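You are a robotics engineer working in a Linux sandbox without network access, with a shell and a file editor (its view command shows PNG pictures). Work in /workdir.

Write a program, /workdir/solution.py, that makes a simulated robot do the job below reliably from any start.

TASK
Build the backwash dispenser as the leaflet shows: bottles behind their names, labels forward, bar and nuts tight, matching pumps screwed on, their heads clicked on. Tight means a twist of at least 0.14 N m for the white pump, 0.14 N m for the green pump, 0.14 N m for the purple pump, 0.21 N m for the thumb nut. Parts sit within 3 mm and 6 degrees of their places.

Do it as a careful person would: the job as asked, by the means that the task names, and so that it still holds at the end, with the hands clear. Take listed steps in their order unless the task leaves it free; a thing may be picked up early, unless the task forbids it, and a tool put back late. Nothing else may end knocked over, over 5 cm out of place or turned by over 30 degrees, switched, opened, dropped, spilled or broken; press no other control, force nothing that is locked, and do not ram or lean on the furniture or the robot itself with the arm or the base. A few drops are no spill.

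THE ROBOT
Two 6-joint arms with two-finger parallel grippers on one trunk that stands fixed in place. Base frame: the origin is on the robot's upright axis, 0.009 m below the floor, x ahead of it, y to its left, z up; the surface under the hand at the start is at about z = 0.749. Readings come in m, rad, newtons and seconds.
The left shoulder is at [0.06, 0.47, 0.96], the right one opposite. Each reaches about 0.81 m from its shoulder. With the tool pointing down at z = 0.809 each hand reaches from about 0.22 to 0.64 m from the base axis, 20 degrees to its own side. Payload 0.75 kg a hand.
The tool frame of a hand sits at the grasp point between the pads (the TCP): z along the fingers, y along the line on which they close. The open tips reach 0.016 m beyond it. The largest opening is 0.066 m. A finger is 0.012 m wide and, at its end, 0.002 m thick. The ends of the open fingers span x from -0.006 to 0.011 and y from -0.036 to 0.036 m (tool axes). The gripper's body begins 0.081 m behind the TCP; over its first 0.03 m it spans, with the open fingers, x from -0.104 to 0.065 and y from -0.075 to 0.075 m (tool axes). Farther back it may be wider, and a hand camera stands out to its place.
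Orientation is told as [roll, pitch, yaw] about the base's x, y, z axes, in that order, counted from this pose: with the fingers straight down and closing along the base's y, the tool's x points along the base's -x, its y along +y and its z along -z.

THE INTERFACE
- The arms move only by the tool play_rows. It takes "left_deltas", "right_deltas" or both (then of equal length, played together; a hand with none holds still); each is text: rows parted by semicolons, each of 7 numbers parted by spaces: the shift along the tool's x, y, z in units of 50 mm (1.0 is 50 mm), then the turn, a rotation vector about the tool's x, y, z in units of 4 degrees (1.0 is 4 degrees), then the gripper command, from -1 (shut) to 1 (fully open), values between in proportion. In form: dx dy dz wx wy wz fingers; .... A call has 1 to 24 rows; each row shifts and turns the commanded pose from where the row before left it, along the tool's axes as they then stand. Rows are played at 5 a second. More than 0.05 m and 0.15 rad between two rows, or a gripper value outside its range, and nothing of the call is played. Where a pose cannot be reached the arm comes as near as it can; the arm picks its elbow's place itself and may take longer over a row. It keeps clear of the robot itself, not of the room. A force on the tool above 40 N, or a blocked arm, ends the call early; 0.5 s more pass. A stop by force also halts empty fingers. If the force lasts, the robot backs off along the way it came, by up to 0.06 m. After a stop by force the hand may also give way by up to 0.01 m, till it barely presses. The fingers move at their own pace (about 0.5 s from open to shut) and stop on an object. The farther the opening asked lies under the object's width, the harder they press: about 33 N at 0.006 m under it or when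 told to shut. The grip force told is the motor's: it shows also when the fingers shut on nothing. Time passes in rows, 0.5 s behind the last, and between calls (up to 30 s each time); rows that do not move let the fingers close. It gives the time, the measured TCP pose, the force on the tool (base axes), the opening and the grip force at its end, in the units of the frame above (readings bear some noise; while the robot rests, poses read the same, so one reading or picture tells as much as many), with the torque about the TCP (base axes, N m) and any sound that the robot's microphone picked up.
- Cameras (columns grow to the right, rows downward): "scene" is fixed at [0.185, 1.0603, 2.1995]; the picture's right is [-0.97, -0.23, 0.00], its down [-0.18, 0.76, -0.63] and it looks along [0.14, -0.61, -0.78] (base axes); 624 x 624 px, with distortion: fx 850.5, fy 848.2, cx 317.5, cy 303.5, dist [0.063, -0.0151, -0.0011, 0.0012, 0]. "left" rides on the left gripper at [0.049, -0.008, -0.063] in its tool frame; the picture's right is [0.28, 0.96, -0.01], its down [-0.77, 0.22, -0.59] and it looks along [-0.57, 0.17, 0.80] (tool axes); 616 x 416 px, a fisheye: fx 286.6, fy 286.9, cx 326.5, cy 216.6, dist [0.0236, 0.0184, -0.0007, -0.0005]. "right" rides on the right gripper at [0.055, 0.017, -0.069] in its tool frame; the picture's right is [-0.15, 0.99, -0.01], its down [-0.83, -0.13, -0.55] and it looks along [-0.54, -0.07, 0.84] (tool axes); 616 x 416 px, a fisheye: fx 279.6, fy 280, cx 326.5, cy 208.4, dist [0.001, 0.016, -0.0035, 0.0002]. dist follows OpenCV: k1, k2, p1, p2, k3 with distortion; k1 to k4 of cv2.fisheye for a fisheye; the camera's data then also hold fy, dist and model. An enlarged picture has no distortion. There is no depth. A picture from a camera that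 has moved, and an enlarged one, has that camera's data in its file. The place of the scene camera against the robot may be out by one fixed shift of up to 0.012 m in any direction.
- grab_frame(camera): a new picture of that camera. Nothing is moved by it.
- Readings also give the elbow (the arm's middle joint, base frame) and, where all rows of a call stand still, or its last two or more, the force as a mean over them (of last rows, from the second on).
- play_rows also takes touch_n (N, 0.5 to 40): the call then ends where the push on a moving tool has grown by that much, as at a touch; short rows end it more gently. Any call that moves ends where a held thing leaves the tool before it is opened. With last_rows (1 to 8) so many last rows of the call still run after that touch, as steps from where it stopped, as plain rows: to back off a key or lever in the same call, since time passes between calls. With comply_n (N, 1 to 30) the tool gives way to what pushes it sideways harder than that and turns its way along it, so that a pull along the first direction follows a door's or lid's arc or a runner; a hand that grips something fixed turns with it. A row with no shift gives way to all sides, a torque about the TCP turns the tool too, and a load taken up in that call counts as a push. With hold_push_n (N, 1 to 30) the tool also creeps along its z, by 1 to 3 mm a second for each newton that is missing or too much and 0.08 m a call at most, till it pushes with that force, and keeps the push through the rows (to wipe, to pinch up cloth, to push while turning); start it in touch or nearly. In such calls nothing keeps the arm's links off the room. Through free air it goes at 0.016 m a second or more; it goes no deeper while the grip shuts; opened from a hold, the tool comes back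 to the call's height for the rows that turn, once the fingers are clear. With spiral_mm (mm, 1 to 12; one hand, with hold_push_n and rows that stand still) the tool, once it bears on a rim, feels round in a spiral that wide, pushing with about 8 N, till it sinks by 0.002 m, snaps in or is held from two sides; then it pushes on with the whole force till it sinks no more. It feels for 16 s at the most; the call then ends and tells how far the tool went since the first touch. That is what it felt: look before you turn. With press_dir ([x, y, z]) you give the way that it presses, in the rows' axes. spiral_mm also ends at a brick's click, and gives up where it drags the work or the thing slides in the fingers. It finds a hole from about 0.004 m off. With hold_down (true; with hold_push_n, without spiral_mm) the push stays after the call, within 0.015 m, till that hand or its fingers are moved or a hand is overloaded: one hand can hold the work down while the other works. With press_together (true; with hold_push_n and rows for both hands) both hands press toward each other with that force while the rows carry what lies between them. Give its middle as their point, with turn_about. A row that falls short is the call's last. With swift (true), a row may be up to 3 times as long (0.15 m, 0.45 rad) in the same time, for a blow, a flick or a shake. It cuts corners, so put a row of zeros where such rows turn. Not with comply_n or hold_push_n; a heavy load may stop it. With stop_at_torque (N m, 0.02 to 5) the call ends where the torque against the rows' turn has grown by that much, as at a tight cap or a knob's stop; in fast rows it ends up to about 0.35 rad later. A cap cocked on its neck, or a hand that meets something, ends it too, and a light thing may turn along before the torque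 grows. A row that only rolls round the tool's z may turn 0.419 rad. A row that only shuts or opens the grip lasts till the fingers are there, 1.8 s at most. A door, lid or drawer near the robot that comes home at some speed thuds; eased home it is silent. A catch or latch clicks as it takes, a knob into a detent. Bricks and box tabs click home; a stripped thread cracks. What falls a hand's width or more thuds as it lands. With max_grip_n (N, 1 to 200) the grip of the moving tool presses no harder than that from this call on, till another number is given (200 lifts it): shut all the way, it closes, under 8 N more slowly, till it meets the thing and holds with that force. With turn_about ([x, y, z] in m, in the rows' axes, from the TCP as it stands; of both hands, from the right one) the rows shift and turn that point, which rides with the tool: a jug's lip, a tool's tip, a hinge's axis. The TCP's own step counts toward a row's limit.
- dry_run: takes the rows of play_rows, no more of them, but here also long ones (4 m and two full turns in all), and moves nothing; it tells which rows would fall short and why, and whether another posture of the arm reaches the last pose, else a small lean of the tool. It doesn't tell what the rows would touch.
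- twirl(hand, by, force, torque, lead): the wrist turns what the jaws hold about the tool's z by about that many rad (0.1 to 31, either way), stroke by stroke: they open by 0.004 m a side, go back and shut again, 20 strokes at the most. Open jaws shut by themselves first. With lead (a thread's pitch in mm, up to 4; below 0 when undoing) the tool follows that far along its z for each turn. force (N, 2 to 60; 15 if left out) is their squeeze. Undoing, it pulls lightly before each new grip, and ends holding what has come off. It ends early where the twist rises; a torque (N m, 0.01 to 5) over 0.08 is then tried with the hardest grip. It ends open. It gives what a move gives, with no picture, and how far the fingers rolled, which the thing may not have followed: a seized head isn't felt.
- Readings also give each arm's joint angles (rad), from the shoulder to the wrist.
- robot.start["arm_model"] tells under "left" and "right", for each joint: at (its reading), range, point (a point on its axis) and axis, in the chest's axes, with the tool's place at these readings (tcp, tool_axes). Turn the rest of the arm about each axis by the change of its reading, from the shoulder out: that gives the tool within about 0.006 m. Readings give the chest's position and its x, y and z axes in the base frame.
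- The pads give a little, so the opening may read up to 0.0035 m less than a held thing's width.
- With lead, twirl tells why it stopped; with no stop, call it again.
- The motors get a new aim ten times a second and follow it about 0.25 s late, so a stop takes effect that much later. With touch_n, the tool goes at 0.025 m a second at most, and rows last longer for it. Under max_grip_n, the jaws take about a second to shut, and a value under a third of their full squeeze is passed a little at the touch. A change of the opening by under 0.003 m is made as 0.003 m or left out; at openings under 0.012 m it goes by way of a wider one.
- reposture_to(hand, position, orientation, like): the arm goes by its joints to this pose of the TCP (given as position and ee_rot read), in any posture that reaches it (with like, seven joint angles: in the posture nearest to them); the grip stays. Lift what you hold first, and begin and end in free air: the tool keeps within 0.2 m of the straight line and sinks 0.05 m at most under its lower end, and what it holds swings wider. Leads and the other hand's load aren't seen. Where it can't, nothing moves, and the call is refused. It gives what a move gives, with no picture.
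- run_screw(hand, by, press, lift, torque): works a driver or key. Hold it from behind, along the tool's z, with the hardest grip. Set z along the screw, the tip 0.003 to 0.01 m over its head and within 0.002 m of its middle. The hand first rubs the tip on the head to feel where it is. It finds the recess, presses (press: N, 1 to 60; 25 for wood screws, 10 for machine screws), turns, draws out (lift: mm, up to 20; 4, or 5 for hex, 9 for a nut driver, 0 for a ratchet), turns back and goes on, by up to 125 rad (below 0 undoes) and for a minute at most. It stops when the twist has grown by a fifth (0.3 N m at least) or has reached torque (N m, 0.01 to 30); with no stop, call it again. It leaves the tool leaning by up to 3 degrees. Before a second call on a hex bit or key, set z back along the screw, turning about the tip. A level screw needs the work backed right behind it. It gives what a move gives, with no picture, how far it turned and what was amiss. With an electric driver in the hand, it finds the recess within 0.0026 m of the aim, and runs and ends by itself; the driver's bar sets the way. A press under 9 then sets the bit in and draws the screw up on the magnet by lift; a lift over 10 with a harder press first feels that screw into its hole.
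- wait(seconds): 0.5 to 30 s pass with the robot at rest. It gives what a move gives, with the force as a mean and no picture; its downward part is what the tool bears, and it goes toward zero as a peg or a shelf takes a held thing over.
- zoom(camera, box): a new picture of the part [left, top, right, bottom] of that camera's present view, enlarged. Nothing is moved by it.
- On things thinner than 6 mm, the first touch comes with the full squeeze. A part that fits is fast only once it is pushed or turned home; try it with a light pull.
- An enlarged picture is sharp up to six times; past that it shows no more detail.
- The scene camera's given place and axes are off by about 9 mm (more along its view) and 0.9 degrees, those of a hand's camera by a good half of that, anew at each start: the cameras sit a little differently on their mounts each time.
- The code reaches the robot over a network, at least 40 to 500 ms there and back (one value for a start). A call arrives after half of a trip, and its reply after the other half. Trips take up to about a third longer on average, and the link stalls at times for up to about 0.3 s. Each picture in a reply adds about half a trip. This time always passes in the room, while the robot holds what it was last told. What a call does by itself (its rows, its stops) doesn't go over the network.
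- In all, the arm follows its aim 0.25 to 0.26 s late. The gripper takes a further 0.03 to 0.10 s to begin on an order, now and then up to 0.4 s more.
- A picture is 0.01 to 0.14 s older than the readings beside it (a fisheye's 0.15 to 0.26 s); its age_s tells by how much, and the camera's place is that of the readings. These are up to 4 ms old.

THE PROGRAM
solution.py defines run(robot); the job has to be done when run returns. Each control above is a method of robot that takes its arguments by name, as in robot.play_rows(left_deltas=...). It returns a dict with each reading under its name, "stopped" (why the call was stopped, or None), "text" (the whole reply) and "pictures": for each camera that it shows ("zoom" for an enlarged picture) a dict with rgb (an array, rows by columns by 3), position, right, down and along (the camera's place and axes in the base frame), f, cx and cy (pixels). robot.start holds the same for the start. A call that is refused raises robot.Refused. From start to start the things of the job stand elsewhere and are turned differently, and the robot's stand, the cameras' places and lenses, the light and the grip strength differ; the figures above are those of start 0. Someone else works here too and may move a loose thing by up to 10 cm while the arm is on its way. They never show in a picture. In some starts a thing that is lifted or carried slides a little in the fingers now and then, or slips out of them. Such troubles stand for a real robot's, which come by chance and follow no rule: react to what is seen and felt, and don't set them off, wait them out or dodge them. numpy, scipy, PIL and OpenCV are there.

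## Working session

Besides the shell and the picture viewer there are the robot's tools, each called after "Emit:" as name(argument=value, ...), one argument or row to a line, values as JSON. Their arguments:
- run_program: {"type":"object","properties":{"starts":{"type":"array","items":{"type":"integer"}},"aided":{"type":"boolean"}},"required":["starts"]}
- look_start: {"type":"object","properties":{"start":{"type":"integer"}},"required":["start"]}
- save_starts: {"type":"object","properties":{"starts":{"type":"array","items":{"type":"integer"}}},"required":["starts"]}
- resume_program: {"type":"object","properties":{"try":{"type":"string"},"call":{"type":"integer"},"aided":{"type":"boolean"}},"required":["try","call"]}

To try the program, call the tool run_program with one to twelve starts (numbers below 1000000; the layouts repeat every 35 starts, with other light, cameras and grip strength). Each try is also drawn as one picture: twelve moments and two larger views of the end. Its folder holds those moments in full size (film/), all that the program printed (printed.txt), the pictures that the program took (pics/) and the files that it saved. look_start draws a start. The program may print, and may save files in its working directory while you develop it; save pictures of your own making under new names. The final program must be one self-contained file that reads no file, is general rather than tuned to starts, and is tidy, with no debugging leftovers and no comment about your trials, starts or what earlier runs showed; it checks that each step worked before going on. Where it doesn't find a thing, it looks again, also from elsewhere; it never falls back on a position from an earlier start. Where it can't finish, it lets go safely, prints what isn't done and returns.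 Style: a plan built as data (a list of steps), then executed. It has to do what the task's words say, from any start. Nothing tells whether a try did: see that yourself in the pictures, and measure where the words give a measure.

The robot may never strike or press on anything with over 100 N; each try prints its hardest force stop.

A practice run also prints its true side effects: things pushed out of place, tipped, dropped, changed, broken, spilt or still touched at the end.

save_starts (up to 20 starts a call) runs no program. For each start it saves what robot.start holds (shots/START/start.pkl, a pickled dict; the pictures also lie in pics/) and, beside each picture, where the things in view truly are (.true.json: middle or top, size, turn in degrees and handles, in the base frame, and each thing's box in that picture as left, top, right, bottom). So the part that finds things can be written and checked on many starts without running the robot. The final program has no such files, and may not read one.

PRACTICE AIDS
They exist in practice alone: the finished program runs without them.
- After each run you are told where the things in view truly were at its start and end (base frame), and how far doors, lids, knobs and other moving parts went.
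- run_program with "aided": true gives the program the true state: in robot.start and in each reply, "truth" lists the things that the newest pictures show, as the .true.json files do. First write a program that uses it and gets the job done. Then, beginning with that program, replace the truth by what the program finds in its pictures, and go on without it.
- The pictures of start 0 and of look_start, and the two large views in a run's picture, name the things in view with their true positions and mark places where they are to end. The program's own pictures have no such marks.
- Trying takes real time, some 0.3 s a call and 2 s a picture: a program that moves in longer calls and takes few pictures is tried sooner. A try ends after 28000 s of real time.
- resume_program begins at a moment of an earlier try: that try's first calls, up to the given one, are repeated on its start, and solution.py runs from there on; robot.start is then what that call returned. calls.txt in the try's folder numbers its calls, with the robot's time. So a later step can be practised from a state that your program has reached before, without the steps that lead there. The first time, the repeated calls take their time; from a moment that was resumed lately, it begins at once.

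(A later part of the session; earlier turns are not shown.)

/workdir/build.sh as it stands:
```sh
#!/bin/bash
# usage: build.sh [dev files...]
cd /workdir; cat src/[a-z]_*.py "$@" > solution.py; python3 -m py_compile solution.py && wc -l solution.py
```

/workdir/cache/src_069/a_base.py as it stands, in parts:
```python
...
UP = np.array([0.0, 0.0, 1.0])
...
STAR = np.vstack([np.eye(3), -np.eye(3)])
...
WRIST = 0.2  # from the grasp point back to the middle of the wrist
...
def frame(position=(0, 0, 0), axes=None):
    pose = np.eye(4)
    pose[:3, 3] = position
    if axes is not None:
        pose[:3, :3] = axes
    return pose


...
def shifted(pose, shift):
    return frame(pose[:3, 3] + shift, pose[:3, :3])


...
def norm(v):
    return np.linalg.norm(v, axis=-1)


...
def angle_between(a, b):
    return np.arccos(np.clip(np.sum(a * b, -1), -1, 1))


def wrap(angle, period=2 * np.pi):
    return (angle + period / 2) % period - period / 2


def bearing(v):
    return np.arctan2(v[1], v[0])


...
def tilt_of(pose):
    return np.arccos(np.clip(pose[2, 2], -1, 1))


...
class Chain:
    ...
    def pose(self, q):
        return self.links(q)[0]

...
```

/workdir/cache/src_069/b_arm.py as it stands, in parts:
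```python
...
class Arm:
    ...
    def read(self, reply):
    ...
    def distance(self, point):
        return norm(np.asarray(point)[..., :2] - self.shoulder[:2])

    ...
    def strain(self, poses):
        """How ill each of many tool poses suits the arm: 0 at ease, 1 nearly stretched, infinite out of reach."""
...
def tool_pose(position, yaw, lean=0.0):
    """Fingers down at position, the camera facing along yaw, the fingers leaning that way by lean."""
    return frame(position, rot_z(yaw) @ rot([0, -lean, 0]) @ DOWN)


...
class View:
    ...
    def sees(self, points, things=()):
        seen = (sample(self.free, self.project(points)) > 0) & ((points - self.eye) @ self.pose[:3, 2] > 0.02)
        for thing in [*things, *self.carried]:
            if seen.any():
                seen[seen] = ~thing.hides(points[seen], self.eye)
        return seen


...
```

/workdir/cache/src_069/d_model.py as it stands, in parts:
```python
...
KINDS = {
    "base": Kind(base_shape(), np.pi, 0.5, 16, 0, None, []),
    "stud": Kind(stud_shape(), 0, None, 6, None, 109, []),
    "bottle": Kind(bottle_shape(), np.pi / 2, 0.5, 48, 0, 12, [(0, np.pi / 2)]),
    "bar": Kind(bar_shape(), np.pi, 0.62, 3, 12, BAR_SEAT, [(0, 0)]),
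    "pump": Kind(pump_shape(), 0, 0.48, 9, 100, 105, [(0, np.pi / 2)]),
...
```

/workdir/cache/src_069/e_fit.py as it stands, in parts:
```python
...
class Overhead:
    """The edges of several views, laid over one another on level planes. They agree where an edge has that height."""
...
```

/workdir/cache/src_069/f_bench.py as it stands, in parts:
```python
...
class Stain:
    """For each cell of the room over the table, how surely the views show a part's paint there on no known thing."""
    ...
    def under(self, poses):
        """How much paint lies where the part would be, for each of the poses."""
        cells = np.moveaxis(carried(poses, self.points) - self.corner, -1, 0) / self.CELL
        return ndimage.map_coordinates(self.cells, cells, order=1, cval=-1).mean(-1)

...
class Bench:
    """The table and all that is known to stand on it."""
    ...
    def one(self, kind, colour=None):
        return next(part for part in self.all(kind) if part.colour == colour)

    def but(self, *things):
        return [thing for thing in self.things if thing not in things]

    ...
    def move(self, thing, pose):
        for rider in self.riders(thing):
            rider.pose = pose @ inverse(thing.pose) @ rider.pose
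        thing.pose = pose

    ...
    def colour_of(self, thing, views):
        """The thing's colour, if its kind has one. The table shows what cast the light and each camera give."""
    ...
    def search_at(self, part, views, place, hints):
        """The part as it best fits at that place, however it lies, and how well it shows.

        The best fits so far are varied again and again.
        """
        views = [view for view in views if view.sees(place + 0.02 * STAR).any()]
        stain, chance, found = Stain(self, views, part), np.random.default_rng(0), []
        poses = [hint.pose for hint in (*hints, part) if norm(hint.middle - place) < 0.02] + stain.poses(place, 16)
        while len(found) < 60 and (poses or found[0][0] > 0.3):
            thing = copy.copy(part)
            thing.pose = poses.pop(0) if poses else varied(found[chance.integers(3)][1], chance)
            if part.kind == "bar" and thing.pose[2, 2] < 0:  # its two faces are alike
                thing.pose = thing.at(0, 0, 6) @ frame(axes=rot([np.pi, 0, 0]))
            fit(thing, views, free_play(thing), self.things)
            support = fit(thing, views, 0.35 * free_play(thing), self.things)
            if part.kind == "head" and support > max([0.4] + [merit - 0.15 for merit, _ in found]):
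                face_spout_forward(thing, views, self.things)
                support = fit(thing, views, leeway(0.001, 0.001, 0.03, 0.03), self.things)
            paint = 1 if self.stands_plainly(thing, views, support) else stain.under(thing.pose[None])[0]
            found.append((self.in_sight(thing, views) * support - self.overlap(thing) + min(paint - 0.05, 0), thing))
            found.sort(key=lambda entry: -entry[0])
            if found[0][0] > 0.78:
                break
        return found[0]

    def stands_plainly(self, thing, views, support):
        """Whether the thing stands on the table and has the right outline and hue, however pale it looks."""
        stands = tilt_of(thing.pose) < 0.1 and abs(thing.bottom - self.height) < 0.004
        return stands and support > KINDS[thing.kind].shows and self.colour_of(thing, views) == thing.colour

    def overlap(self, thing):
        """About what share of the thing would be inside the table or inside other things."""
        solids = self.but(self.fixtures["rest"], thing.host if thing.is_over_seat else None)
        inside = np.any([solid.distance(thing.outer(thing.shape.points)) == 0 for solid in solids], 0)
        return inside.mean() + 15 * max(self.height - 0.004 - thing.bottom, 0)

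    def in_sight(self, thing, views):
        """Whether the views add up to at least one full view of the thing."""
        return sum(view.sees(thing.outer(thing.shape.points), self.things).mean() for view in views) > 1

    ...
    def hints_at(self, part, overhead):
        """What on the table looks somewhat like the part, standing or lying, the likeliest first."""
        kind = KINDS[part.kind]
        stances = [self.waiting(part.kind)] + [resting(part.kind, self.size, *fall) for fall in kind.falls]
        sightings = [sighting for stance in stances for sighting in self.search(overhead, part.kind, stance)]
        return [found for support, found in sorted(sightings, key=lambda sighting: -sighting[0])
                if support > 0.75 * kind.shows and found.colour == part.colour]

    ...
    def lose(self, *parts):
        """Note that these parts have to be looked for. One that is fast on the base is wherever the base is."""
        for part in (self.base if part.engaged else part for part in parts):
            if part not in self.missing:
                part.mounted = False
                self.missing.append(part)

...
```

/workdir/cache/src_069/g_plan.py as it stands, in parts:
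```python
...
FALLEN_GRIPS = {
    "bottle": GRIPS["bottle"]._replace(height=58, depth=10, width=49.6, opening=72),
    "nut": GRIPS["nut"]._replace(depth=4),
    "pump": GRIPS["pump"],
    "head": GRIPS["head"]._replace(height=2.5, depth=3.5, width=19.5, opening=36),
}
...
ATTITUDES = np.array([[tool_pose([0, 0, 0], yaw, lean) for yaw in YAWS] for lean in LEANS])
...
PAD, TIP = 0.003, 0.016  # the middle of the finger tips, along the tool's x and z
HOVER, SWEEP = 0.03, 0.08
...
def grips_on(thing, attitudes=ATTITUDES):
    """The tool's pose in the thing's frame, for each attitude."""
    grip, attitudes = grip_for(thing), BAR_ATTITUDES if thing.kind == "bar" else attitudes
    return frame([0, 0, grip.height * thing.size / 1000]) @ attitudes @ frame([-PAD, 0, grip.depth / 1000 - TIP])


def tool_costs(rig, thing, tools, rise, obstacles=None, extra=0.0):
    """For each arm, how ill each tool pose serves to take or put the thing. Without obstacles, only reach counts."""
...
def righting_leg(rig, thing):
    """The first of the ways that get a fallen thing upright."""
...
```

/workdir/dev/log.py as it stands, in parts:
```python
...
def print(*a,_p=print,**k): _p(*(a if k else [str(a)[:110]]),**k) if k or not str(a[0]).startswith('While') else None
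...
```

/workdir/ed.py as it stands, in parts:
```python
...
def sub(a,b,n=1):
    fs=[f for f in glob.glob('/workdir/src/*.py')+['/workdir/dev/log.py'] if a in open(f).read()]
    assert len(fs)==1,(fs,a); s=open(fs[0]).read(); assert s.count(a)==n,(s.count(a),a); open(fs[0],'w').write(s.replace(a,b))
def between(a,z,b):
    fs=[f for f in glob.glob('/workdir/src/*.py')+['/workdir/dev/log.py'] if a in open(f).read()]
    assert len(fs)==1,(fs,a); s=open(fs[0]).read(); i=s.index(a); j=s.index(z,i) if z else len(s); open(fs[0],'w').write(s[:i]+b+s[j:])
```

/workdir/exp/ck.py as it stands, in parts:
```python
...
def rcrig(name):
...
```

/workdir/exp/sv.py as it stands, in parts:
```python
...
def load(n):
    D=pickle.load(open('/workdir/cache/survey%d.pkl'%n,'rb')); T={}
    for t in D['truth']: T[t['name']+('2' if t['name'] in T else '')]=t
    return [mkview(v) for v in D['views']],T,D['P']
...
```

```bash
cd /workdir && cat > dev/rebuild.cfg <<'E'
{183:dict(run='070',step=2,stop=5,hook=lambda rig:[(rig.bench.move(b,shifted(b.pose,[-.048,-.05,.05])),rig.bench.lose(b)) for b in [rig.bench.one('bottle','white')]])}
E
./build.sh dev/log.py dev/rebuild.py; sed -n 352,360p runs/069_start183/calls.txt
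```

```text
2984 solution.py
352 527.0 s play_rows
353 529.3 s play_rows
354 530.8 s wait
355 532.4 s play_rows
356 533.8 s play_rows
357 535.6 s play_rows
358 539.0 s play_rows
359 540.3 s play_rows
360 540.4 s zoom
```

Emit:
resume_program(
  try="069_start183",
  call=379,
  aided=true,
)

```text
start 183: the program ran to its end; ended at 1103 s after 244 calls; force stops 0; side effects: none; picture: runs/071_start183/film.png
truly, at the start (base frame, m): dispenser base middle [0.574, -0.104, 0.814], turned 80.0 degrees; white shampoo bottle middle [0.639, 0.249, 0.812], turned -42.0 degrees; green conditioner bottle middle [0.486, 0.232, 0.812], turned 148.0 degrees; purple toner bottle middle [0.54, 0.136, 0.812], turned -111.0 degrees; locking bar middle [0.4, 0.135, 0.763], turned 99.0 degrees; white pump middle [0.62, -0.465, 0.83], turned 10.0 degrees; white pump head middle [0.422, -0.391, 0.76], turned -121.0 degrees; green pump middle [0.634, -0.333, 0.83], turned 143.0 degrees; green pump head middle [0.539, -0.346, 0.76], turned 113.0 degrees; purple pump middle [0.627, -0.399, 0.83], turned -150.0 degrees; purple pump head middle [0.426, -0.464, 0.76], turned 105.0 degrees; thumb nut middle [0.457, -0.312, 0.756], turned -101.0 degrees; thumb nut middle [0.374, -0.224, 0.756], turned -86.0 degrees; bar rest middle [0.404, 0.132, 0.754], turned -67.0 degrees; pump stand middle [0.627, -0.399, 0.802], turned -96.0 degrees
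truly, at the end (base frame, m): dispenser base middle [0.465, -0.366, 0.814], turned 71.0 degrees; white shampoo bottle middle [0.687, 0.299, 0.777], turned -43.0 degrees; green conditioner bottle middle [0.486, 0.232, 0.812], turned 148.0 degrees; purple toner bottle middle [0.54, 0.136, 0.812], turned -111.0 degrees; locking bar middle [0.4, 0.135, 0.763], turned 99.0 degrees; white pump middle [0.62, -0.465, 0.83], turned 10.0 degrees; white pump head middle [0.357, -0.116, 0.76], turned -134.0 degrees; green pump middle [0.634, -0.333, 0.83], turned 143.0 degrees; green pump head middle [0.366, -0.038, 0.76], turned 166.0 degrees; purple pump middle [0.627, -0.399, 0.83], turned -150.0 degrees; purple pump head middle [0.4, -0.165, 0.76], turned 134.0 degrees; thumb nut middle [0.416, -0.099, 0.756], turned -70.0 degrees; thumb nut middle [0.374, -0.224, 0.756], turned -86.0 degrees; bar rest middle [0.404, 0.132, 0.754], turned -67.0 degrees; leaflet middle [0.817, -0.056, 0.892], turned -100.0 degrees; pump stand middle [0.627, -0.399, 0.802], turned -96.0 degrees
('               ~^^^^^^^^^^^^\n  File "solution.py", line 2842, in _\n    try: return old(self,*parts)\n
```

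```bash
cd /workdir && grep -E "search#|EXC|Failed" runs/071_start183/log.txt | cut -c1-200; ls cache/rc/071_*; cat > /tmp/t.py <<'E'
exec(open('/workdir/exp/ck.py').read())
f=sorted(glob.glob('/workdir/cache/rc/071_183*_at.pkl'),key=lambda f:int(f.split('_')[-2]))[0]
rig,views,D=rcrig(f); B=rig.bench; part=B.parts[D['part']]
old=Bench.stands_plainly; views=[v for v in views if v.sees(D['place']+.02*STAR).any()]
st=Stain(B,views,part)
def sp(self,t,v,s):
    print('%.2f paint %.2f ov %.2f sight %d'%(s,st.under(t.pose[None])[0],B.overlap(t),B.in_sight(t,v)),B.colour_of(t,v),t.middle*1e3,'%d'%np.degrees(tilt_of(t.pose)),'%.1f'%((t.bottom-B.height)*1e3)) if s>.35 else 0
    return old(self,t,v,s)
Bench.stands_plainly=sp
print(B.search_at(part,views,D['place'],B.hints_at(part,Overhead(views[:-4]))))
E
python3 /tmp/t.py | head -20
```

```text
117/643   search#14 white bottle [686.5 287.5 779.2] v18 -0.18 [650.9 249.6 780.5] y-49.0 t90.0 T[687 299 777] y-43 t90 3s
127/663   search#15 white bottle [658.  288.  771.3] v22 -0.42 [717.1 320.1 780. ] y116.6 t89.8 T[687 299 777] y-43 t90 5s
163/735   search#17 white bottle [686.3 287.  779.5] v18 0.00 [651.4 249.6 780.5] y-42.5 t90.0 T[687 299 777] y-43 t90 4s
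174/758   search#18 white bottle [658.  288.  771.3] v22 -0.28 [629.5 241.3 863.2] y73.7 t148.6 T[687 299 777] y-43 t90 5s
210/828   search#20 white bottle [685.6 287.4 780.1] v18 -0.13 [649.  287.6 780.7] y47.7 t90.2 T[687 299 777] y-43 t90 3s
219/849   search#21 white bottle [310.5 499.9 780. ] v22 -0.29 [291.5 526.2 847.4] y-166.3 t70.7 T[687 299 777] y-43 t90 2s
232/881   search#22 white bottle [479.7 141.4 781.9] v26 -0.24 [427.8  81.6 780.1] y-84.8 t58.3 T[687 299 777] y-43 t90 4s
242/903   search#23 white bottle [ 710.  -692.   799.3] v30 0.14 [ 714.6 -693.7  797.8] y1.5 t7.2 T[687 299 777] y-43 t90 3s
255/941   search#24 white bottle [658.  292.  775.3] v34 -0.32 [662.9 240.3 798.7] y-76.7 t51.7 T[687 299 777] y-43 t90 5s
265/965   search#25 white bottle [ 670.  -496.   903.3] v38 -0.41 [ 666.7 -518.3  899.1] y-6.1 t143.4 T[687 299 777] y-43 t90 4s
305/1053   search#27 white bottle [686.7 287.1 778.7] v18 -0.29 [652.  249.5 778.3] y12.2 t89.0 T[687 299 777] y-43 t90 4s
320/1098   search#28 white bottle [658.  288.  771.3] v22 -0.54 [708.3 317.6 775.1] y-44.5 t73.2 T[687 299 777] y-43 t90 5s
320/1098 EXC in recover Failed the white bottle is nowhere to be seen
    raise Failed(f"the {bench.missing[0]} is nowhere to be seen")
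<run_path>.Failed: the white bottle is nowhere to be seen
cache/rc/071_183_109_sv.pkl
cache/rc/071_183_117_at.pkl
cache/rc/071_183_127_at.pkl
cache/rc/071_183_153_sv.pkl
cache/rc/071_183_163_at.pkl
cache/rc/071_183_174_at.pkl
cache/rc/071_183_200_sv.pkl
cache/rc/071_183_210_at.pkl
cache/rc/071_183_219_at.pkl
cache/rc/071_183_232_at.pkl
cache/rc/071_183_242_at.pkl
cache/rc/071_183_255_at.pkl
cache/rc/071_183_265_at.pkl
cache/rc/071_183_293_sv.pkl
cache/rc/071_183_305_at.pkl
cache/rc/071_183_320_at.pkl
0.55 paint -0.69 ov 0.00 sight 1 white [686.1 287.2 780.4] 90 0.8
0.36 paint -0.66 ov 0.00 sight 1 white [681.2 281.8 780.2] 89 0.3
(np.float64(-0.19345291976069934), <__main__.Thing object at 0x7f89a8046ba0>)
```

```bash
cd /workdir && cat > exp/atraw.py <<'E'
exec(open('/workdir/exp/ck.py').read())
import multiprocessing as mp, sys
def one(f):
    D=pickle.load(open(f,'rb')); d=D['parts'][D['part']]
    if d['kind'] not in sys.argv[1].split(',') or (len(sys.argv)>2 and d['colour']!=sys.argv[2]): return None
    try:
        rig,views,D=rcrig(f); B=rig.bench; part=B.parts[D['part']]
        T=[x for x in D['truth'] if x['name'].endswith(part.kind) and (part.colour or '') in x['name']]
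        if not T: return None
        views=[v for v in views if v.sees(D['place']+.02*STAR).any()]; st=Stain(B,views,part); R=[]
        def sp(self,t,v,s):
            if abs(t.bottom-B.height)<.004 and B.overlap(t)<.05 and s>.25 and B.in_sight(t,v): R.append((s,st.under(t.pose[None])[0],B.colour_of(t,v)==part.colour,1e3*norm(np.array(T[0]['centre'])-t.middle),np.degrees(tilt_of(t.pose))))
            return False
        Bench.stands_plainly=sp
        s,t=B.search_at(part,views,D['place'],[])
        return '%s %s final %.2f'%(f[18:-7],part,s)+(' raw %.2f paint %.2f hue %d d%d t%d'%max(R) if R else '')+' T%d'%T[0]['tilt']
    except Exception as e: return '%s ERR %r'%(f[18:-7],e)
with mp.Pool(2) as p:
    for r in p.imap(one,sorted(glob.glob('/workdir/cache/rc/*_at.pkl'))):
        if r: print(r,flush=True)
E
OMP_NUM_THREADS=1 timeout 570 python3 exp/atraw.py bottle > /tmp/atraw.txt; wc -l /tmp/atraw.txt; grep raw /tmp/atraw.txt | sort -k7 -n | cut -c1-100 | tail -70
```

```text
41 /tmp/atraw.txt
071_183_117 white bottle final -0.40 raw 0.28 paint -0.63 hue 1 d17 t86 T90
071_183_127 white bottle final -0.45 raw 0.28 paint -0.68 hue 1 d17 t88 T90
071_183_174 white bottle final -0.33 raw 0.29 paint -0.57 hue 1 d17 t89 T90
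071_183_210 white bottle final -0.15 raw 0.34 paint -0.44 hue 1 d46 t90 T90
049_27_715 purple bottle final 0.44 raw 0.44 paint 0.73 hue 1 d41 t79 T90
049_27_681 purple bottle final 0.46 raw 0.46 paint 0.72 hue 1 d13 t76 T80
050_4_597 purple bottle final 0.50 raw 0.50 paint 0.74 hue 1 d12 t89 T90
050_8_660 green bottle final 0.54 raw 0.54 paint 0.81 hue 1 d12 t88 T88
049_10_493 green bottle final 0.57 raw 0.56 paint 0.81 hue 1 d12 t90 T90
051_4_562 purple bottle final 0.57 raw 0.57 paint 0.82 hue 1 d9 t106 T107
049_27_751 purple bottle final 0.58 raw 0.58 paint 0.50 hue 1 d11 t90 T90
050_31_457 purple bottle final 0.59 raw 0.59 paint 0.60 hue 1 d10 t90 T90
051_13_304 white bottle final 0.59 raw 0.59 paint 0.50 hue 1 d5 t89 T90
051_8_792 green bottle final 0.59 raw 0.59 paint 0.36 hue 1 d11 t0 T0
057_141_466 white bottle final 0.59 raw 0.59 paint 0.84 hue 1 d9 t86 T86
049_5_523 purple bottle final 0.60 raw 0.60 paint 0.80 hue 1 d10 t89 T90
049_10_263 white bottle final 0.61 raw 0.61 paint 0.64 hue 1 d13 t90 T90
049_28_283 white bottle final 0.62 raw 0.62 paint 0.85 hue 1 d9 t0 T0
049_23_337 green bottle final 0.63 raw 0.63 paint 0.77 hue 1 d11 t0 T0
061_157_581 purple bottle final 0.64 raw 0.64 paint 0.33 hue 1 d10 t0 T0
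050_13_340 white bottle final 0.68 raw 0.68 paint 0.51 hue 1 d5 t90 T90
057_141_329 white bottle final 0.68 raw 0.68 paint 0.69 hue 1 d11 t90 T90
050_1_366 white bottle final 0.71 raw 0.71 paint 0.92 hue 1 d9 t89 T90
050_15_794 white bottle final 0.71 raw 0.73 paint 0.01 hue 1 d13 t89 T90
051_1_333 white bottle final 0.73 raw 0.73 paint 0.73 hue 1 d10 t89 T90
```

```bash
cd /workdir && OMP_NUM_THREADS=1 timeout 575 python3 exp/atraw.py head,pump white > /tmp/atraw2.txt; wc -l /tmp/atraw2.txt; for k in head pump; do grep raw /tmp/atraw2.txt | grep $k | sort -k7 -n | cut -c1-100 | tail -32; done
```

```text
129 /tmp/atraw2.txt
051_19_1890 white head final -0.01 raw 0.29 paint -0.25 hue 1 d306 t71 T2
049_5_1549 white head final -0.29 raw 0.30 paint -0.78 hue 1 d211 t70 T32
049_5_1409 white head final -0.20 raw 0.33 paint -0.74 hue 1 d213 t34 T32
049_5_1468 white head final -0.42 raw 0.34 paint -0.76 hue 1 d212 t38 T32
049_5_1622 white head final -0.18 raw 0.34 paint -0.64 hue 1 d210 t40 T32
050_16_1201 white head final 0.36 raw 0.34 paint 0.23 hue 1 d576 t66 T85
049_30_228 white head final 0.46 raw 0.46 paint 0.10 hue 1 d187 t85 T85
050_16_1157 white head final 0.53 raw 0.53 paint 0.61 hue 1 d6 t87 T85
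049_30_227 white head final 0.54 raw 0.54 paint 0.36 hue 1 d12 t88 T85
051_18_1016 white head final 0.55 raw 0.55 paint 0.82 hue 1 d12 t0 T0
049_23_152 white head final 0.64 raw 0.64 paint 0.82 hue 1 d7 t179 T180
050_14_1492 white head final 0.73 raw 0.73 paint 0.67 hue 1 d17 t1 T0
049_30_1493 white pump final 0.42 raw 0.53 paint -0.06 hue 1 d35 t90 T90
049_32_898 white pump final 0.54 raw 0.54 paint 0.75 hue 1 d33 t89 T90
051_13_937 white pump final 0.35 raw 0.55 paint -0.23 hue 1 d35 t90 T90
049_33_1107 white pump final 0.56 raw 0.56 paint 0.59 hue 1 d28 t90 T90
051_13_1019 white pump final 0.50 raw 0.56 paint -0.03 hue 1 d36 t88 T90
050_9_1073 white pump final 0.36 raw 0.61 paint -0.20 hue 1 d28 t90 T90
051_18_788 white pump final 0.61 raw 0.61 paint 0.74 hue 1 d32 t90 T90
049_23_1476 white pump final 0.62 raw 0.62 paint 0.61 hue 1 d33 t89 T89
050_14_836 white pump final 0.62 raw 0.62 paint 0.74 hue 1 d35 t89 T90
```

```bash
cd /workdir && cat > /tmp/e.py <<'E'
from ed import *
between('    def stands_plainly','    def overlap','''    def rests_plainly(self, thing, views, support):
        """Whether the thing rests on the table and has the right outline and hue, however pale it looks."""
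        rests = abs(thing.bottom - self.height) < 0.004 and (thing.colour or not thing.has_fallen)
        return rests and support > 0.9 * KINDS[thing.kind].shows and self.colour_of(thing, views) == thing.colour

''')
sub('self.stands_plainly(','self.rests_plainly(')
E
PYTHONPATH=. python3 /tmp/e.py; sed -i 's/stands_plainly/rests_plainly/' exp/atraw.py; grep -n "def has_fallen" -A4 src/d_model.py; sed -n '/def rests_plainly/,/def in_sight/p' src/f_bench.py; ./build.sh dev/log.py dev/rebuild.py
```

```text
227:    def has_fallen(self):
228-        return tilt_of(self.pose) > 0.8
229-
230-    @property
231-    def is_over_seat(self):
    def rests_plainly(self, thing, views, support):
        """Whether the thing rests on the table and has the right outline and hue, however pale it looks."""
        rests = abs(thing.bottom - self.height) < 0.004 and (thing.colour or not thing.has_fallen)
        return rests and support > 0.9 * KINDS[thing.kind].shows and self.colour_of(thing, views) == thing.colour

    def overlap(self, thing):
        """About what share of the thing would be inside the table or inside other things."""
        solids = self.but(self.fixtures["rest"], thing.host if thing.is_over_seat else None)
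        inside = np.any([solid.distance(thing.outer(thing.shape.points)) == 0 for solid in solids], 0)
        return inside.mean() + 15 * max(self.height - 0.004 - thing.bottom, 0)

    def in_sight(self, thing, views):
2984 solution.py
```

Emit:
resume_program(
  try="069_start183",
  call=379,
  aided=true,
)

```text
start 183: the simulator could not run this start; take another
```

```bash
cd /workdir && W=190 N=45 ./lg 072 183 0 2000 'search#|EXC|STEP|pick|sweep|tow|seated|!!'
```

```text
awk: fatal: cannot open file `/workdir/runs/072_start183/log.txt' for reading: No such file or directory
```

```bash
cd /workdir; ls runs | tail -3; ls -la runs/072* 2>/dev/null | head; df -h /workdir /tmp | cat; du -sh cache runs; free -m
```

```text
069_start189
070_start183
071_start183
Filesystem      Size  Used Avail Use% Mounted on
/dev/vda        252G  8.2G   73G  11% /
/dev/vda        252G  8.2G   73G  11% /
2.8G	cache
3.8G	runs
               total        used        free      shared  buff/cache   available
Mem:            3983         375        3435          13         453        3608
Swap:              0           0           0
```

Emit:
resume_program(
  try="069_start183",
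  call=379,
  aided=true,
)

```text
start 183: the program ran to its end; ended at 704 s after 76 calls; force stops 0; side effects: none; picture: runs/073_start183/film.png
truly, at the start (base frame, m): dispenser base middle [0.574, -0.104, 0.814], turned 80.0 degrees; white shampoo bottle middle [0.639, 0.249, 0.812], turned -42.0 degrees; green conditioner bottle middle [0.486, 0.232, 0.812], turned 148.0 degrees; purple toner bottle middle [0.54, 0.136, 0.812], turned -111.0 degrees; locking bar middle [0.4, 0.135, 0.763], turned 99.0 degrees; white pump middle [0.62, -0.465, 0.83], turned 10.0 degrees; white pump head middle [0.422, -0.391, 0.76], turned -121.0 degrees; green pump middle [0.634, -0.333, 0.83], turned 143.0 degrees; green pump head middle [0.539, -0.346, 0.76], turned 113.0 degrees; purple pump middle [0.627, -0.399, 0.83], turned -150.0 degrees; purple pump head middle [0.426, -0.464, 0.76], turned 105.0 degrees; thumb nut middle [0.457, -0.312, 0.756], turned -101.0 degrees; thumb nut middle [0.374, -0.224, 0.756], turned -86.0 degrees; bar rest middle [0.404, 0.132, 0.754], turned -67.0 degrees; pump stand middle [0.627, -0.399, 0.802], turned -96.0 degrees
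truly, at the end (base frame, m): dispenser base middle [0.465, -0.366, 0.814], turned 71.0 degrees; white shampoo bottle middle [0.721, 0.364, 0.777], turned -37.0 degrees; green conditioner bottle middle [0.486, 0.232, 0.812], turned 148.0 degrees; purple toner bottle middle [0.54, 0.136, 0.812], turned -111.0 degrees; locking bar middle [0.4, 0.135, 0.763], turned 99.0 degrees; white pump middle [0.62, -0.465, 0.83], turned 10.0 degrees; white pump head middle [0.357, -0.116, 0.76], turned -134.0 degrees; green pump middle [0.634, -0.333, 0.83], turned 143.0 degrees; green pump head middle [0.366, -0.038, 0.76], turned 166.0 degrees; purple pump middle [0.627, -0.399, 0.83], turned -150.0 degrees; purple pump head middle [0.4, -0.165, 0.76], turned 134.0 degrees; thumb nut middle [0.416, -0.099, 0.756], turned -70.0 degrees; thumb nut middle [0.374, -0.224, 0.756], turned -86.0 degrees; bar rest middle [0.404, 0.132, 0.754], turned -67.0 degrees; leaflet middle [0.817, -0.056, 0.892], turned -100.0 degrees
('py", line 2394, in stand_up\n    carry(rig, thing, righting_leg(rig, thing))\n    ~~~~~^^^^^^^^^^^^^^^^^^^^^
```

```bash
cd /workdir; W=190 N=45 ./lg 073 183 0 2000 'search#|EXC|STEP|pick|sweep|tow|seated|!!|lower|grasp|white bottle'; tail -25 runs/073_start183/log.txt | grep -v ' J ' | cut -c1-200; sed -n 1,290p src/g_plan.py
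```

```text
109 fit#5 white bottle 0.06 NO [-1.6 2.2 1.1 0. 0. 7.4] [639.7 249.2 802.4] y-42.6 t0.0 T[687 299 777] y-43 t90
119 search#14 white bottle [686.5 287.3 779.2] v18 0.57 [651.3 249.4 779.9] y-43.0 t90.1 T[687 299 777] y-43 t90 12s
119 found white bottle [651.3 249.4 779.9] y-43.0 t90.1 s1.074
119 SWEEP white bottle left [664.6 222. 791.5] [20.7 77.3 0.]
136 lower m12.0 2.0/25.0 1.3/20.2 1.0/16.5 1.0/14.8 0.6/12.9 0.3/12.4 0.4/10.6 0.3/10.1 0.4/10.2 0.6/6.7 1.7/3.2 1.2/0.4 F [-13.1 5. 3.9]
152 EXC in recover Setback no grip got at the white bottle where it was
  File "solution.py", line 2900, in _
    try: return old(rig)
                ~~~^^^^^
  File "solution.py", line 2711, in recover
    stand_up(rig, thing)
    ~~~~~~~~^^^^^^^^^^^^
  File "solution.py", line 2394, in stand_up
    carry(rig, thing, righting_leg(rig, thing))
    ~~~~~^^^^^^^^^^^^^^^^^^^^^^^^^^^^^^^^^^^^^^
  File "solution.py", line 2382, in carry
    raise Setback(f"no grip got at the {thing} where it was", thing)
<run_path>.Setback: no grip got at the white bottle where it was



# ---------------------------------------------------------------- choosing grips, places and ways

# In millimetres: height of the pads' middle on the thing, how far the tips reach past it, width of the thing there,
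# opening to come with. In radians: greatest lean of the tool, direction of the fingers' flat side on the thing and
# how far that may be off.
Grip = namedtuple("Grip", "height depth width opening lean facing sector")
GRIPS = {
    "bottle": Grip(108, 8, 22.3, 46, 0.7, 0, np.pi),
    "bar": Grip(3.5, 6.5, 41.2, 60, 0.6, 0, 0.01),
    "nut": Grip(8.5, 5.5, 25.2, 40, 0.8, 0, np.pi),
    "pump": Grip(9.5, 7, 30.3, 44, 1.1, 0, np.pi),
    "head": Grip(15, 9, 22.5, 40, 0.7, np.pi / 2, 0.7),
}
FALLEN_GRIPS = {
    "bottle": GRIPS["bottle"]._replace(height=58, depth=10, width=49.6, opening=72),
    "nut": GRIPS["nut"]._replace(depth=4),
    "pump": GRIPS["pump"],
    "head": GRIPS["head"]._replace(height=2.5, depth=3.5, width=19.5, opening=36),
}
# Millimetres over its seat at which a thing is clear of everything, meets its host, has surely gone in,
# and comes to rest without screwing or pressing.
Descent = namedtuple("Descent", "clear mouth caught loose")
DESCENTS = {
    "bottle": Descent(130, 20, 10, 0),
    "bar": Descent(52, 26, 15.5, 0),
    "nut": Descent(42, 12, 9.8, 6.5),
    "pump": Descent(108, 13, 10.8, 7.5),
    "head": Descent(38, 9, 7.8, 5),
}
YAWS, LEANS = np.arange(48) * np.pi / 24, np.arange(12) / 10
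ATTITUDES = np.array([[tool_pose([0, 0, 0], yaw, lean) for yaw in YAWS] for lean in LEANS])
# The bar is taken between the ends of its rest, or beyond them.
BAR_ATTITUDES = np.array([[tool_pose(along * heading(yaw), yaw, lean) for yaw in YAWS]
                          for along in (0, -0.07, 0.07) for lean in LEANS[:7]])
TURNED = (np.arange(len(YAWS))[:, None] + np.arange(len(YAWS))) % len(YAWS)
PAD, TIP = 0.003, 0.016  # the middle of the finger tips, along the tool's x and z
HOVER, SWEEP = 0.03, 0.08
Leg = namedtuple("Leg", "arm grip goal cost")  # grip: the tool's pose in the thing's frame
NO_LEG = Leg(None, None, None, np.inf)


def hand_balls(opening):
    """Balls that wrap the hand: middles in the tool's frame, and radii."""
    balls = [(3 + x * (6 + 23 * back), side * (500 * opening + 2 + y * 22 * back), 16 - 66 * back, 1 + 6 * back)
             for back in (0, 0.15, 0.35, 0.65, 1) for x, y in ((-1, 0.3), (0, 1), (1, 0.3)) for side in (-1, 1)]
    balls += [(x, y, -85, 20) for x in (-12, 12) for y in range(-60, 61, 30)]
    balls += [(55, y, -77, 17) for y in (-10, 10)] + [(x, 0, -117, 34) for x in (-95, -50, 25)]
    balls += [(0, 0, z, 48) for z in (-125, -165, -205)]
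    return np.array(balls) / 1000


def clearance(poses, balls, things, table):
    """The least room between the balls, carried to each of the poses, and the things or the table."""
    middles = carried(poses, balls[:, :3])
    distances = middles[..., 2] - table
    for thing in things:
        distances = np.minimum(distances, thing.distance(middles))
    return np.min(distances - balls[:, 3], -1)


def grip_for(thing):
    return (FALLEN_GRIPS if thing.has_fallen else GRIPS)[thing.kind]


def opening_for(thing):
    return min(grip_for(thing).opening * thing.size / 1000, FULL_OPENING)


def grips_on(thing, attitudes=ATTITUDES):
    """The tool's pose in the thing's frame, for each attitude."""
    grip, attitudes = grip_for(thing), BAR_ATTITUDES if thing.kind == "bar" else attitudes
    return frame([0, 0, grip.height * thing.size / 1000]) @ attitudes @ frame([-PAD, 0, grip.depth / 1000 - TIP])


def tool_costs(rig, thing, tools, rise, obstacles=None, extra=0.0):
    """For each arm, how ill each tool pose serves to take or put the thing. Without obstacles, only reach counts."""
    raised = frame(UP * rise) @ tools
    costs = np.array([0.7 * arm.strain(tools) + 0.3 * arm.strain(raised) for arm in rig.arms])
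    lean = angle_between(tools[..., :3, 2], -UP)
    costs += np.where(lean < LEANS[-1] + 0.03, lean ** 2, np.inf) + 20 * tools[..., 2, 1] ** 2 + extra
    usable = np.isfinite(costs).any(0)
    if obstacles is not None:
        way = np.array([frame(UP * height) for height in (0.005, min(rise, HOVER))])[:, None] @ tools[usable]
        balls = hand_balls(opening_for(thing))
        table = rig.bench.height + np.where(balls[:, 2] > -0.02, -0.008, 0.005)  # only the finger tips may graze it
        room = clearance(way, balls, obstacles, table).min(0)
        costs[:, usable] += np.where(room > 0, 4 * np.maximum(1 - room / 0.008, 0) ** 2, np.inf)
        for tried in rig.tried:  # where the same grip comes up again, it didn't work
            costs += 1.5 * np.exp(-np.sum(((tools - tried) * [2, 2, 2, 40]) ** 2, (-1, -2)))
    return costs


def grip_costs(rig, thing, pose, rise, obstacles=None):
    """How ill each grip (arm, lean, yaw) suits the thing when it stands at pose."""
    grip, grips = GRIPS[thing.kind], grips_on(thing)
    off, lean = np.abs(wrap(YAWS - grip.facing, np.pi)) / grip.sector, angle_between(grips[..., :3, 2], -UP)
    extra = np.where((off <= 1) & (lean < grip.lean + 0.01), 0.2 * off ** 2 * (grip.sector < 1), np.inf)
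    if thing.kind == "bar":
        extra += (grips[..., 0, 3] / 0.04) ** 2 + 2 * np.maximum(lean - 0.3, 0)
    return tool_costs(rig, thing, pose @ grips, rise, obstacles, extra)


def cheapest_legs(first, second):
    """For each turn of the thing on its way, the least cost of one grip that serves both ends."""
    return (first[:, :, None] + second[:, :, TURNED]).min((0, 1, 3))


def best_leg(rig, thing, first, second, goal, turn):
    costs = first + second[:, :, TURNED[turn]]
    hand, lean, yaw = np.unravel_index(costs.argmin(), costs.shape)
    return Leg(rig.arms[hand], grips_on(thing)[lean, yaw], goal @ frame(axes=rot_z(YAWS[turn])), costs.min())


def alike_turns(thing):
    """The turns with which the thing sits equally well in its seat."""
    return np.arange(0, len(YAWS), {"nut": 1, "pump": 1, "bar": len(YAWS) // 2}.get(thing.kind, len(YAWS)))


def descent_of(thing):
    return Descent(*np.array(DESCENTS[thing.kind]) * thing.size / 1000)


def seat_rise(thing):
    return descent_of(thing).clear


def lift_of(thing):
    """How far the thing has to rise straight up from where it is."""
    if thing.is_over_seat:
        return max(seat_rise(thing) - gap(thing.seat, thing.pose)[2], HOVER)
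    return 0.1 * thing.size if thing.kind == "pump" and not thing.has_fallen else HOVER


def pick_costs(rig, thing):
    return grip_costs(rig, thing, thing.pose, lift_of(thing), rig.bench.but(thing))


def direct_leg(rig, thing, seat):
    """The best single grip that takes the thing from where it is to its seat."""
    first = pick_costs(rig, thing)
    last = tool_costs(rig, thing, seat @ grips_on(thing), seat_rise(thing), rig.bench.but(thing))
    turns = alike_turns(thing)
    return best_leg(rig, thing, first, last, seat, turns[cheapest_legs(first, last)[turns].argmin()])


class Floor:
    """A map of the table whose cells tell, bit by bit, which things are near. The last bit is the table's edge."""

    CELL = 0.004
    CORNER = np.array([0.0, -0.8])

    def __init__(self, bench, margins, edge_margin):
        places = self.CORNER + self.CELL * np.stack(np.indices((240, 400)), -1)
        self.bits = ((bench.in_from_edge(places) < edge_margin) | (places[..., 0] < 0.22)) << len(margins)
        for bit, (thing, margin) in enumerate(margins.items()):
            for height in (0.005, 0.016):
                self.bits |= (thing.distance(np.insert(places, 2, bench.height + height, -1)) < margin) << bit

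    def under(self, points):
        """The bits that any point in each set of points has."""
        cells = np.clip((points[..., :2] - self.CORNER) / self.CELL + 0.5, 0, np.array(self.bits.shape) - 1).astype(int)
        return np.bitwise_or.reduce(self.bits[cells[..., 0], cells[..., 1]], -1)


def footprint(thing):
    """Points some 2 cm apart that cover the thing as seen from above, in its own frame."""
    points = thing.shape.edges(10 * UP) * [thing.size, thing.size, 0]
    points = points[np.argsort(-norm(points))]
    return points[np.unique(np.round(points / 0.022), axis=0, return_index=True)[1]]


def staging_leg(rig, thing, seat, keep_clear=()):
    """The best way to a free place on the table from which one grip takes the thing to its seat."""
    bench = rig.bench
    others = bench.but(thing)
    small = thing.kind in ("nut", "head")
    tall = ("base", "bottle", "stand", "leaflet")
    margins = {other: 0.06 if small and other.kind in tall else 0.025 for other in others}
    margins.update({ghost: 0.03 for ghost in keep_clear})
    margins.update({ghost: 0.07 for ghost in keep_clear[-1:] if small})
    floor = Floor(bench, margins, 0.015)
    first, last = pick_costs(rig, thing), grip_costs(rig, thing, seat, seat_rise(thing), None if keep_clear else others)
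    last = last[:, :, TURNED[alike_turns(thing)]].min(2)
    outlines = np.array([footprint(thing) @ rot_z(yaw).T for yaw in YAWS])

    def rated(place, obstacles=None):
        free = floor.under(place + outlines) == 0
        if not free.any():
            return np.inf, None
        middle = tool_costs(rig, thing, frame(place) @ grips_on(thing), HOVER, obstacles)
        costs = np.where(free, cheapest_legs(first, middle) + np.minimum(cheapest_legs(last, middle), 20), np.inf)
        way = norm(place - thing.place) + norm(place - seat[:3, 3])
        return costs.min() + way, best_leg(rig, thing, first, middle, frame(place), costs.argmin())

    places = sorted(bench.places(0.025), key=lambda place: rated(place)[0])
    for first_place in range(0, 60, 6):
        options = [rated(place, others) for place in places[first_place:first_place + 6]]
        cost, leg = min(options, key=lambda option: option[0])
        if np.isfinite(cost):
            return leg._replace(cost=cost)
    return NO_LEG


def roomy_places(rig, thing):
    """Places on the table that are far from all else, and handy for the arm that is nearest to the thing."""
    bench = rig.bench
    places = bench.places(0.04)
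    room = np.min([bench.in_from_edge(places)] + [other.distance(places + UP * 0.01) for other in bench.but(thing)], 0)
    stretch = np.maximum(rig.nearest_arm(thing.place).distance(places) - 0.5, 0)
    return places[np.argsort(0.5 * stretch + 0.05 * norm(places - thing.place) - room)[:9]]


def tipping_legs(rig, thing, turn, tilts):
    """Ways to tip a fallen thing about the line on which the fingers close, to each tilt that it can rest with.

    The tilts rise from 0. Each way's cost includes that of the further ways that it takes to get the thing upright.
    """
    others, places = rig.bench.but(thing), roomy_places(rig, thing)
    body = np.insert(thing.shape.edges(np.ones(3))[::5] * thing.size, 3, 0.01, 1)
    grips = grips_on(thing, np.array([tool_pose([0, 0, 0], side - turn, lean)
                                      for side in (0, np.pi) for lean in np.arange(-np.pi, np.pi, 0.05)]))
    first, onward = tool_costs(rig, thing, thing.pose @ grips, HOVER, others), None
    for tilt in tilts:
        stance, rise = resting(thing.kind, thing.size, turn, tilt), HOVER
        goals = np.array([frame(place, rot_z(yaw)) @ stance for place in places for yaw in YAWS[::3]])
        on_table = rig.bench.in_from_edge((goals @ grips[0])[:, :3, 3]) > 0.03
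        goals = goals[on_table & (clearance(goals, body, others, 0) > 0)]
        if thing.kind == "pump" and tilt == 0:  # it can stand only in its seat
            goals, rise = np.array([thing.seat @ frame(axes=rot_z(yaw)) for yaw in YAWS]), seat_rise(thing)
        if not len(goals):
            return
        costs = tool_costs(rig, thing, goals[:, None] @ grips, rise, others)
        costs += (5 + (costs + onward).min((0, 2)) if tilt else norm(goals[:, :3, 3] - thing.seat[:3, 3]))[:, None]
        onward, costs = costs.min(1, keepdims=True), costs + first[:, None]
        hand, goal, grip = np.unravel_index(costs.argmin(), costs.shape)
        yield Leg(rig.arms[hand], grips[grip], goals[goal], costs.min())


def righting_leg(rig, thing):
    """The first of the ways that get a fallen thing upright."""
    kind = KINDS[thing.kind]
    tilts = sorted({0} | {tilt for _, tilt in kind.falls if tilt < tilt_of(thing.pose) + 0.7})
    if tilts[-1] < 2:
        turn = -bearing(-thing.pose[2])
        turns = [turn - wrap(turn, kind.period) if thing.kind == "bottle" else turn]
        turns += [turn + aside for aside in (-0.4, -0.2, 0.2, 0.4) if not kind.period]
    else:
        turns = [turn for turn, tilt in kind.falls if tilt < 2] if kind.period else YAWS[:24:6]
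    legs = [leg for turn in turns for leg in tipping_legs(rig, thing, turn, tilts)]
    return min(legs, key=lambda leg: leg.cost, default=NO_LEG)


def plan_sweep(rig, thing):
    """The arm, the tool's first pose and its shift that best push a thing to where there is more room and reach."""
    bench, balls, options = rig.bench, hand_balls(0), []
    body = thing.outer(thing.shape.edges(thing.inner(thing.place + 10 * UP))) - thing.middle
    others, ghost = bench.but(thing), np.insert(body + thing.middle, 3, 0.0, 1)
    for way in map(heading, YAWS[::2]):
        behind = 0.012 - np.min(body[np.abs(np.cross(way, body)[:, 2]) < 0.015] @ way)
        shifts = np.array([frame(0.05 * UP)] + [frame(length * way) for length in np.linspace(0, SWEEP, 5)])
        room = clearance(shifts[1:] @ frame(0.003 * UP), ghost, others, 0)
        if room.min() < min(room[0] - 0.001, 0.005) or bench.in_from_edge(thing.middle + SWEEP * way) < 0.05:
            continue
        tools = shifts[:, None, None] @ frame(thing.middle - behind * way) @ ATTITUDES @ frame([-PAD, 0, 0.004 - TIP])
        free = clearance(tools, balls, others, bench.height - 0.002).min(0) > 0.001
        free &= clearance(tools[1], balls, [thing], 0) > 0
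        for arm in rig.arms:
            costs = np.where(free, arm.strain(tools).max(0) + LEANS[:, None] ** 2, np.inf) - 30 * room[-1] \
                + 40 * max(arm.distance(thing.middle + SWEEP * way), 0.45)
            options.append((costs.min(), arm, tools[1].reshape(-1, 4, 4)[costs.argmin()], SWEEP * way))
    cost, *plan = min(options, key=lambda option: option[0], default=[np.inf])
    if not np.isfinite(cost):
        raise Setback(f"the fingers can't get at the {thing}", thing)
    return plan


STATIONS = np.array([-POST, -PITCH, 0, PITCH, POST]) / (2 * POST) + 0.5  # from one post to the other
MOVING_PRICE = {"nut": 0.8, "head": 0.8, "bottle": 1.2, "bar": 3.0}
Pull = namedtuple("Pull", "end start goal")  # which post, from where to where


def base_faults(rig, posts, limit):
    """For each pair of post places, by how much it misses what the arms need, and what it costs them."""
    stations = posts[:, None, 0] + STATIONS[:, None] * (posts[:, None, 1] - posts[:, None, 0])
    reach = {arm: arm.distance(stations) for arm in rig.arms}
    upright = np.minimum(*reach.values())
    along = 0.075 * unit(posts[:, 1] - posts[:, 0])
    pump_arm, bottle_arm, bar_arm = (rig.nearest_arm(rig.bench.all(kind)[0].place)
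```

```bash
cd /workdir && sed -n '/def strain/,/^$/p;/def distance/,/^$/p' src/b_arm.py; ls cache/rc/*_rl.pkl | wc -l; cat > /tmp/t.py <<'E'
exec(open('/workdir/exp/ck.py').read())
rig,views,D=rcrig('073_183_119_rl'); B=rig.bench; t=B.parts[D['part']]; a=rig.arms[0]
turn=-bearing(-t.pose[2]); turn-=wrap(turn,np.pi/2)
leans=np.arange(-np.pi,np.pi,.05)
for h in (58,40,25,15):
    FALLEN_GRIPS['bottle']=FALLEN_GRIPS['bottle']._replace(height=h)
    grips=grips_on(t,np.array([tool_pose([0,0,0],s-turn,l) for s in (0,np.pi) for l in leans]))
    T=t.pose@grips; s=a.strain(T); c0=tool_costs(rig,t,T,HOVER)[0]; c=tool_costs(rig,t,T,HOVER,B.but(t))[0]
    print(h,[('%.2f'%angle_between(T[k,:3,2],-UP),'%.1f %.1f %.1f'%(s[k],c0[k],c[k])) for k in range(len(T)) if np.isfinite(s[k]) and T[k,2,2]<0][::2], righting_leg(rig,t).cost)
E
python3 /tmp/t.py
```

```text
    def distance(self, point):
        return norm(np.asarray(point)[..., :2] - self.shoulder[:2])

    def strain(self, poses):
        """How ill each of many tool poses suits the arm: 0 at ease, 1 nearly stretched, infinite out of reach."""
        wrist = poses[..., :3, 3] - WRIST * poses[..., :3, 2] - self.shoulder
        stretch, out = norm(wrist), unit(wrist * [1, 1, 0])
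        slope = (np.arcsin(wrist[..., 2] / stretch) - np.arccos(np.minimum(stretch / 0.606, 1)))[..., None]
        forearm = out * np.cos(slope) + UP * np.sin(slope)
        hinge = unit(np.cross(forearm, poses[..., :3, 2]))
        twist, pitch = angle_between(hinge, np.cross(UP, out)), angle_between(forearm, poses[..., :3, 2])
        roll = angle_between(hinge, poses[..., :3, 1])
        reached = (stretch > 0.22) & (stretch < 0.584) & (pitch > 0.2) & (pitch < 2.0) & (twist < 1.5) & (roll < 2.92)
        strain = (np.maximum(stretch - 0.5, 0) / 0.07) ** 2 + np.where(roll < 2.7, 0.02, 1.3) * roll ** 2
        return np.where(reached, strain + 0.2 * twist ** 2 / pitch + 2 * np.maximum(0.6 - pitch, 0), np.inf)

263
58 [] inf
40 [] inf
25 [] inf
15 [] inf
```

```bash
cd /workdir && grep -n "^WRIST\b\|WRIST =\|WRIST," src/*.py | head -3; cat > /tmp/t.py <<'E'
exec(open('/workdir/exp/ck.py').read())
np.set_printoptions(precision=3)
rig,views,D=rcrig('073_183_119_rl'); B=rig.bench; t=B.parts[D['part']]; a=rig.arms[0]
print(a.shoulder,WRIST,t.middle,t.place,a.distance(t.middle),a.distance(t.place))
for z in (0.005,0.03,0.055):
  for r in (.55,.6,.65,.68,.7,.72):
    T=frame(a.shoulder*[1,1,0]+[r,0,B.height+z])@ATTITUDES@frame([-PAD,0,-TIP]); s=a.strain(T)
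    print(z,r,[ '%d'%np.isfinite(x).sum() for x in s])
E
python3 /tmp/t.py
```

```text
src/a_base.py:29:WRIST = 0.2  # from the grasp point back to the middle of the wrist
[0.06 0.47 0.96] 0.2 [0.686 0.287 0.78 ] [0.651 0.249 0.78 ] 0.6525905637785474 0.6311045559126875
0.005 0.55 ['45', '45', '39', '33', '29', '27', '24', '20', '16', '14', '10', '10']
0.005 0.6 ['0', '7', '17', '19', '19', '21', '21', '18', '16', '12', '8', '6']
0.005 0.65 ['0', '0', '0', '0', '9', '13', '13', '15', '12', '8', '6', '4']
0.005 0.68 ['0', '0', '0', '0', '0', '5', '9', '11', '10', '10', '6', '2']
0.005 0.7 ['0', '0', '0', '0', '0', '0', '3', '7', '9', '8', '4', '2']
0.005 0.72 ['0', '0', '0', '0', '0', '0', '0', '0', '7', '6', '6', '2']
0.03 0.55 ['45', '45', '39', '33', '29', '27', '26', '24', '18', '14', '12', '10']
0.03 0.6 ['0', '5', '17', '19', '19', '21', '21', '18', '18', '12', '10', '6']
0.03 0.65 ['0', '0', '0', '0', '9', '13', '13', '15', '12', '10', '6', '6']
0.03 0.68 ['0', '0', '0', '0', '0', '5', '9', '11', '13', '10', '6', '4']
0.03 0.7 ['0', '0', '0', '0', '0', '0', '3', '7', '9', '8', '6', '2']
0.03 0.72 ['0', '0', '0', '0', '0', '0', '0', '1', '7', '8', '6', '2']
0.055 0.55 ['45', '45', '37', '31', '29', '27', '27', '22', '18', '16', '14', '10']
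0.055 0.6 ['0', '0', '17', '19', '19', '21', '21', '20', '18', '14', '10', '8']
0.055 0.65 ['0', '0', '0', '0', '9', '11', '13', '15', '14', '12', '8', '6']
0.055 0.68 ['0', '0', '0', '0', '0', '3', '9', '11', '13', '10', '6', '4']
0.055 0.7 ['0', '0', '0', '0', '0', '0', '3', '7', '9', '10', '8', '4']
0.055 0.72 ['0', '0', '0', '0', '0', '0', '0', '1', '7', '9', '6', '4']
```

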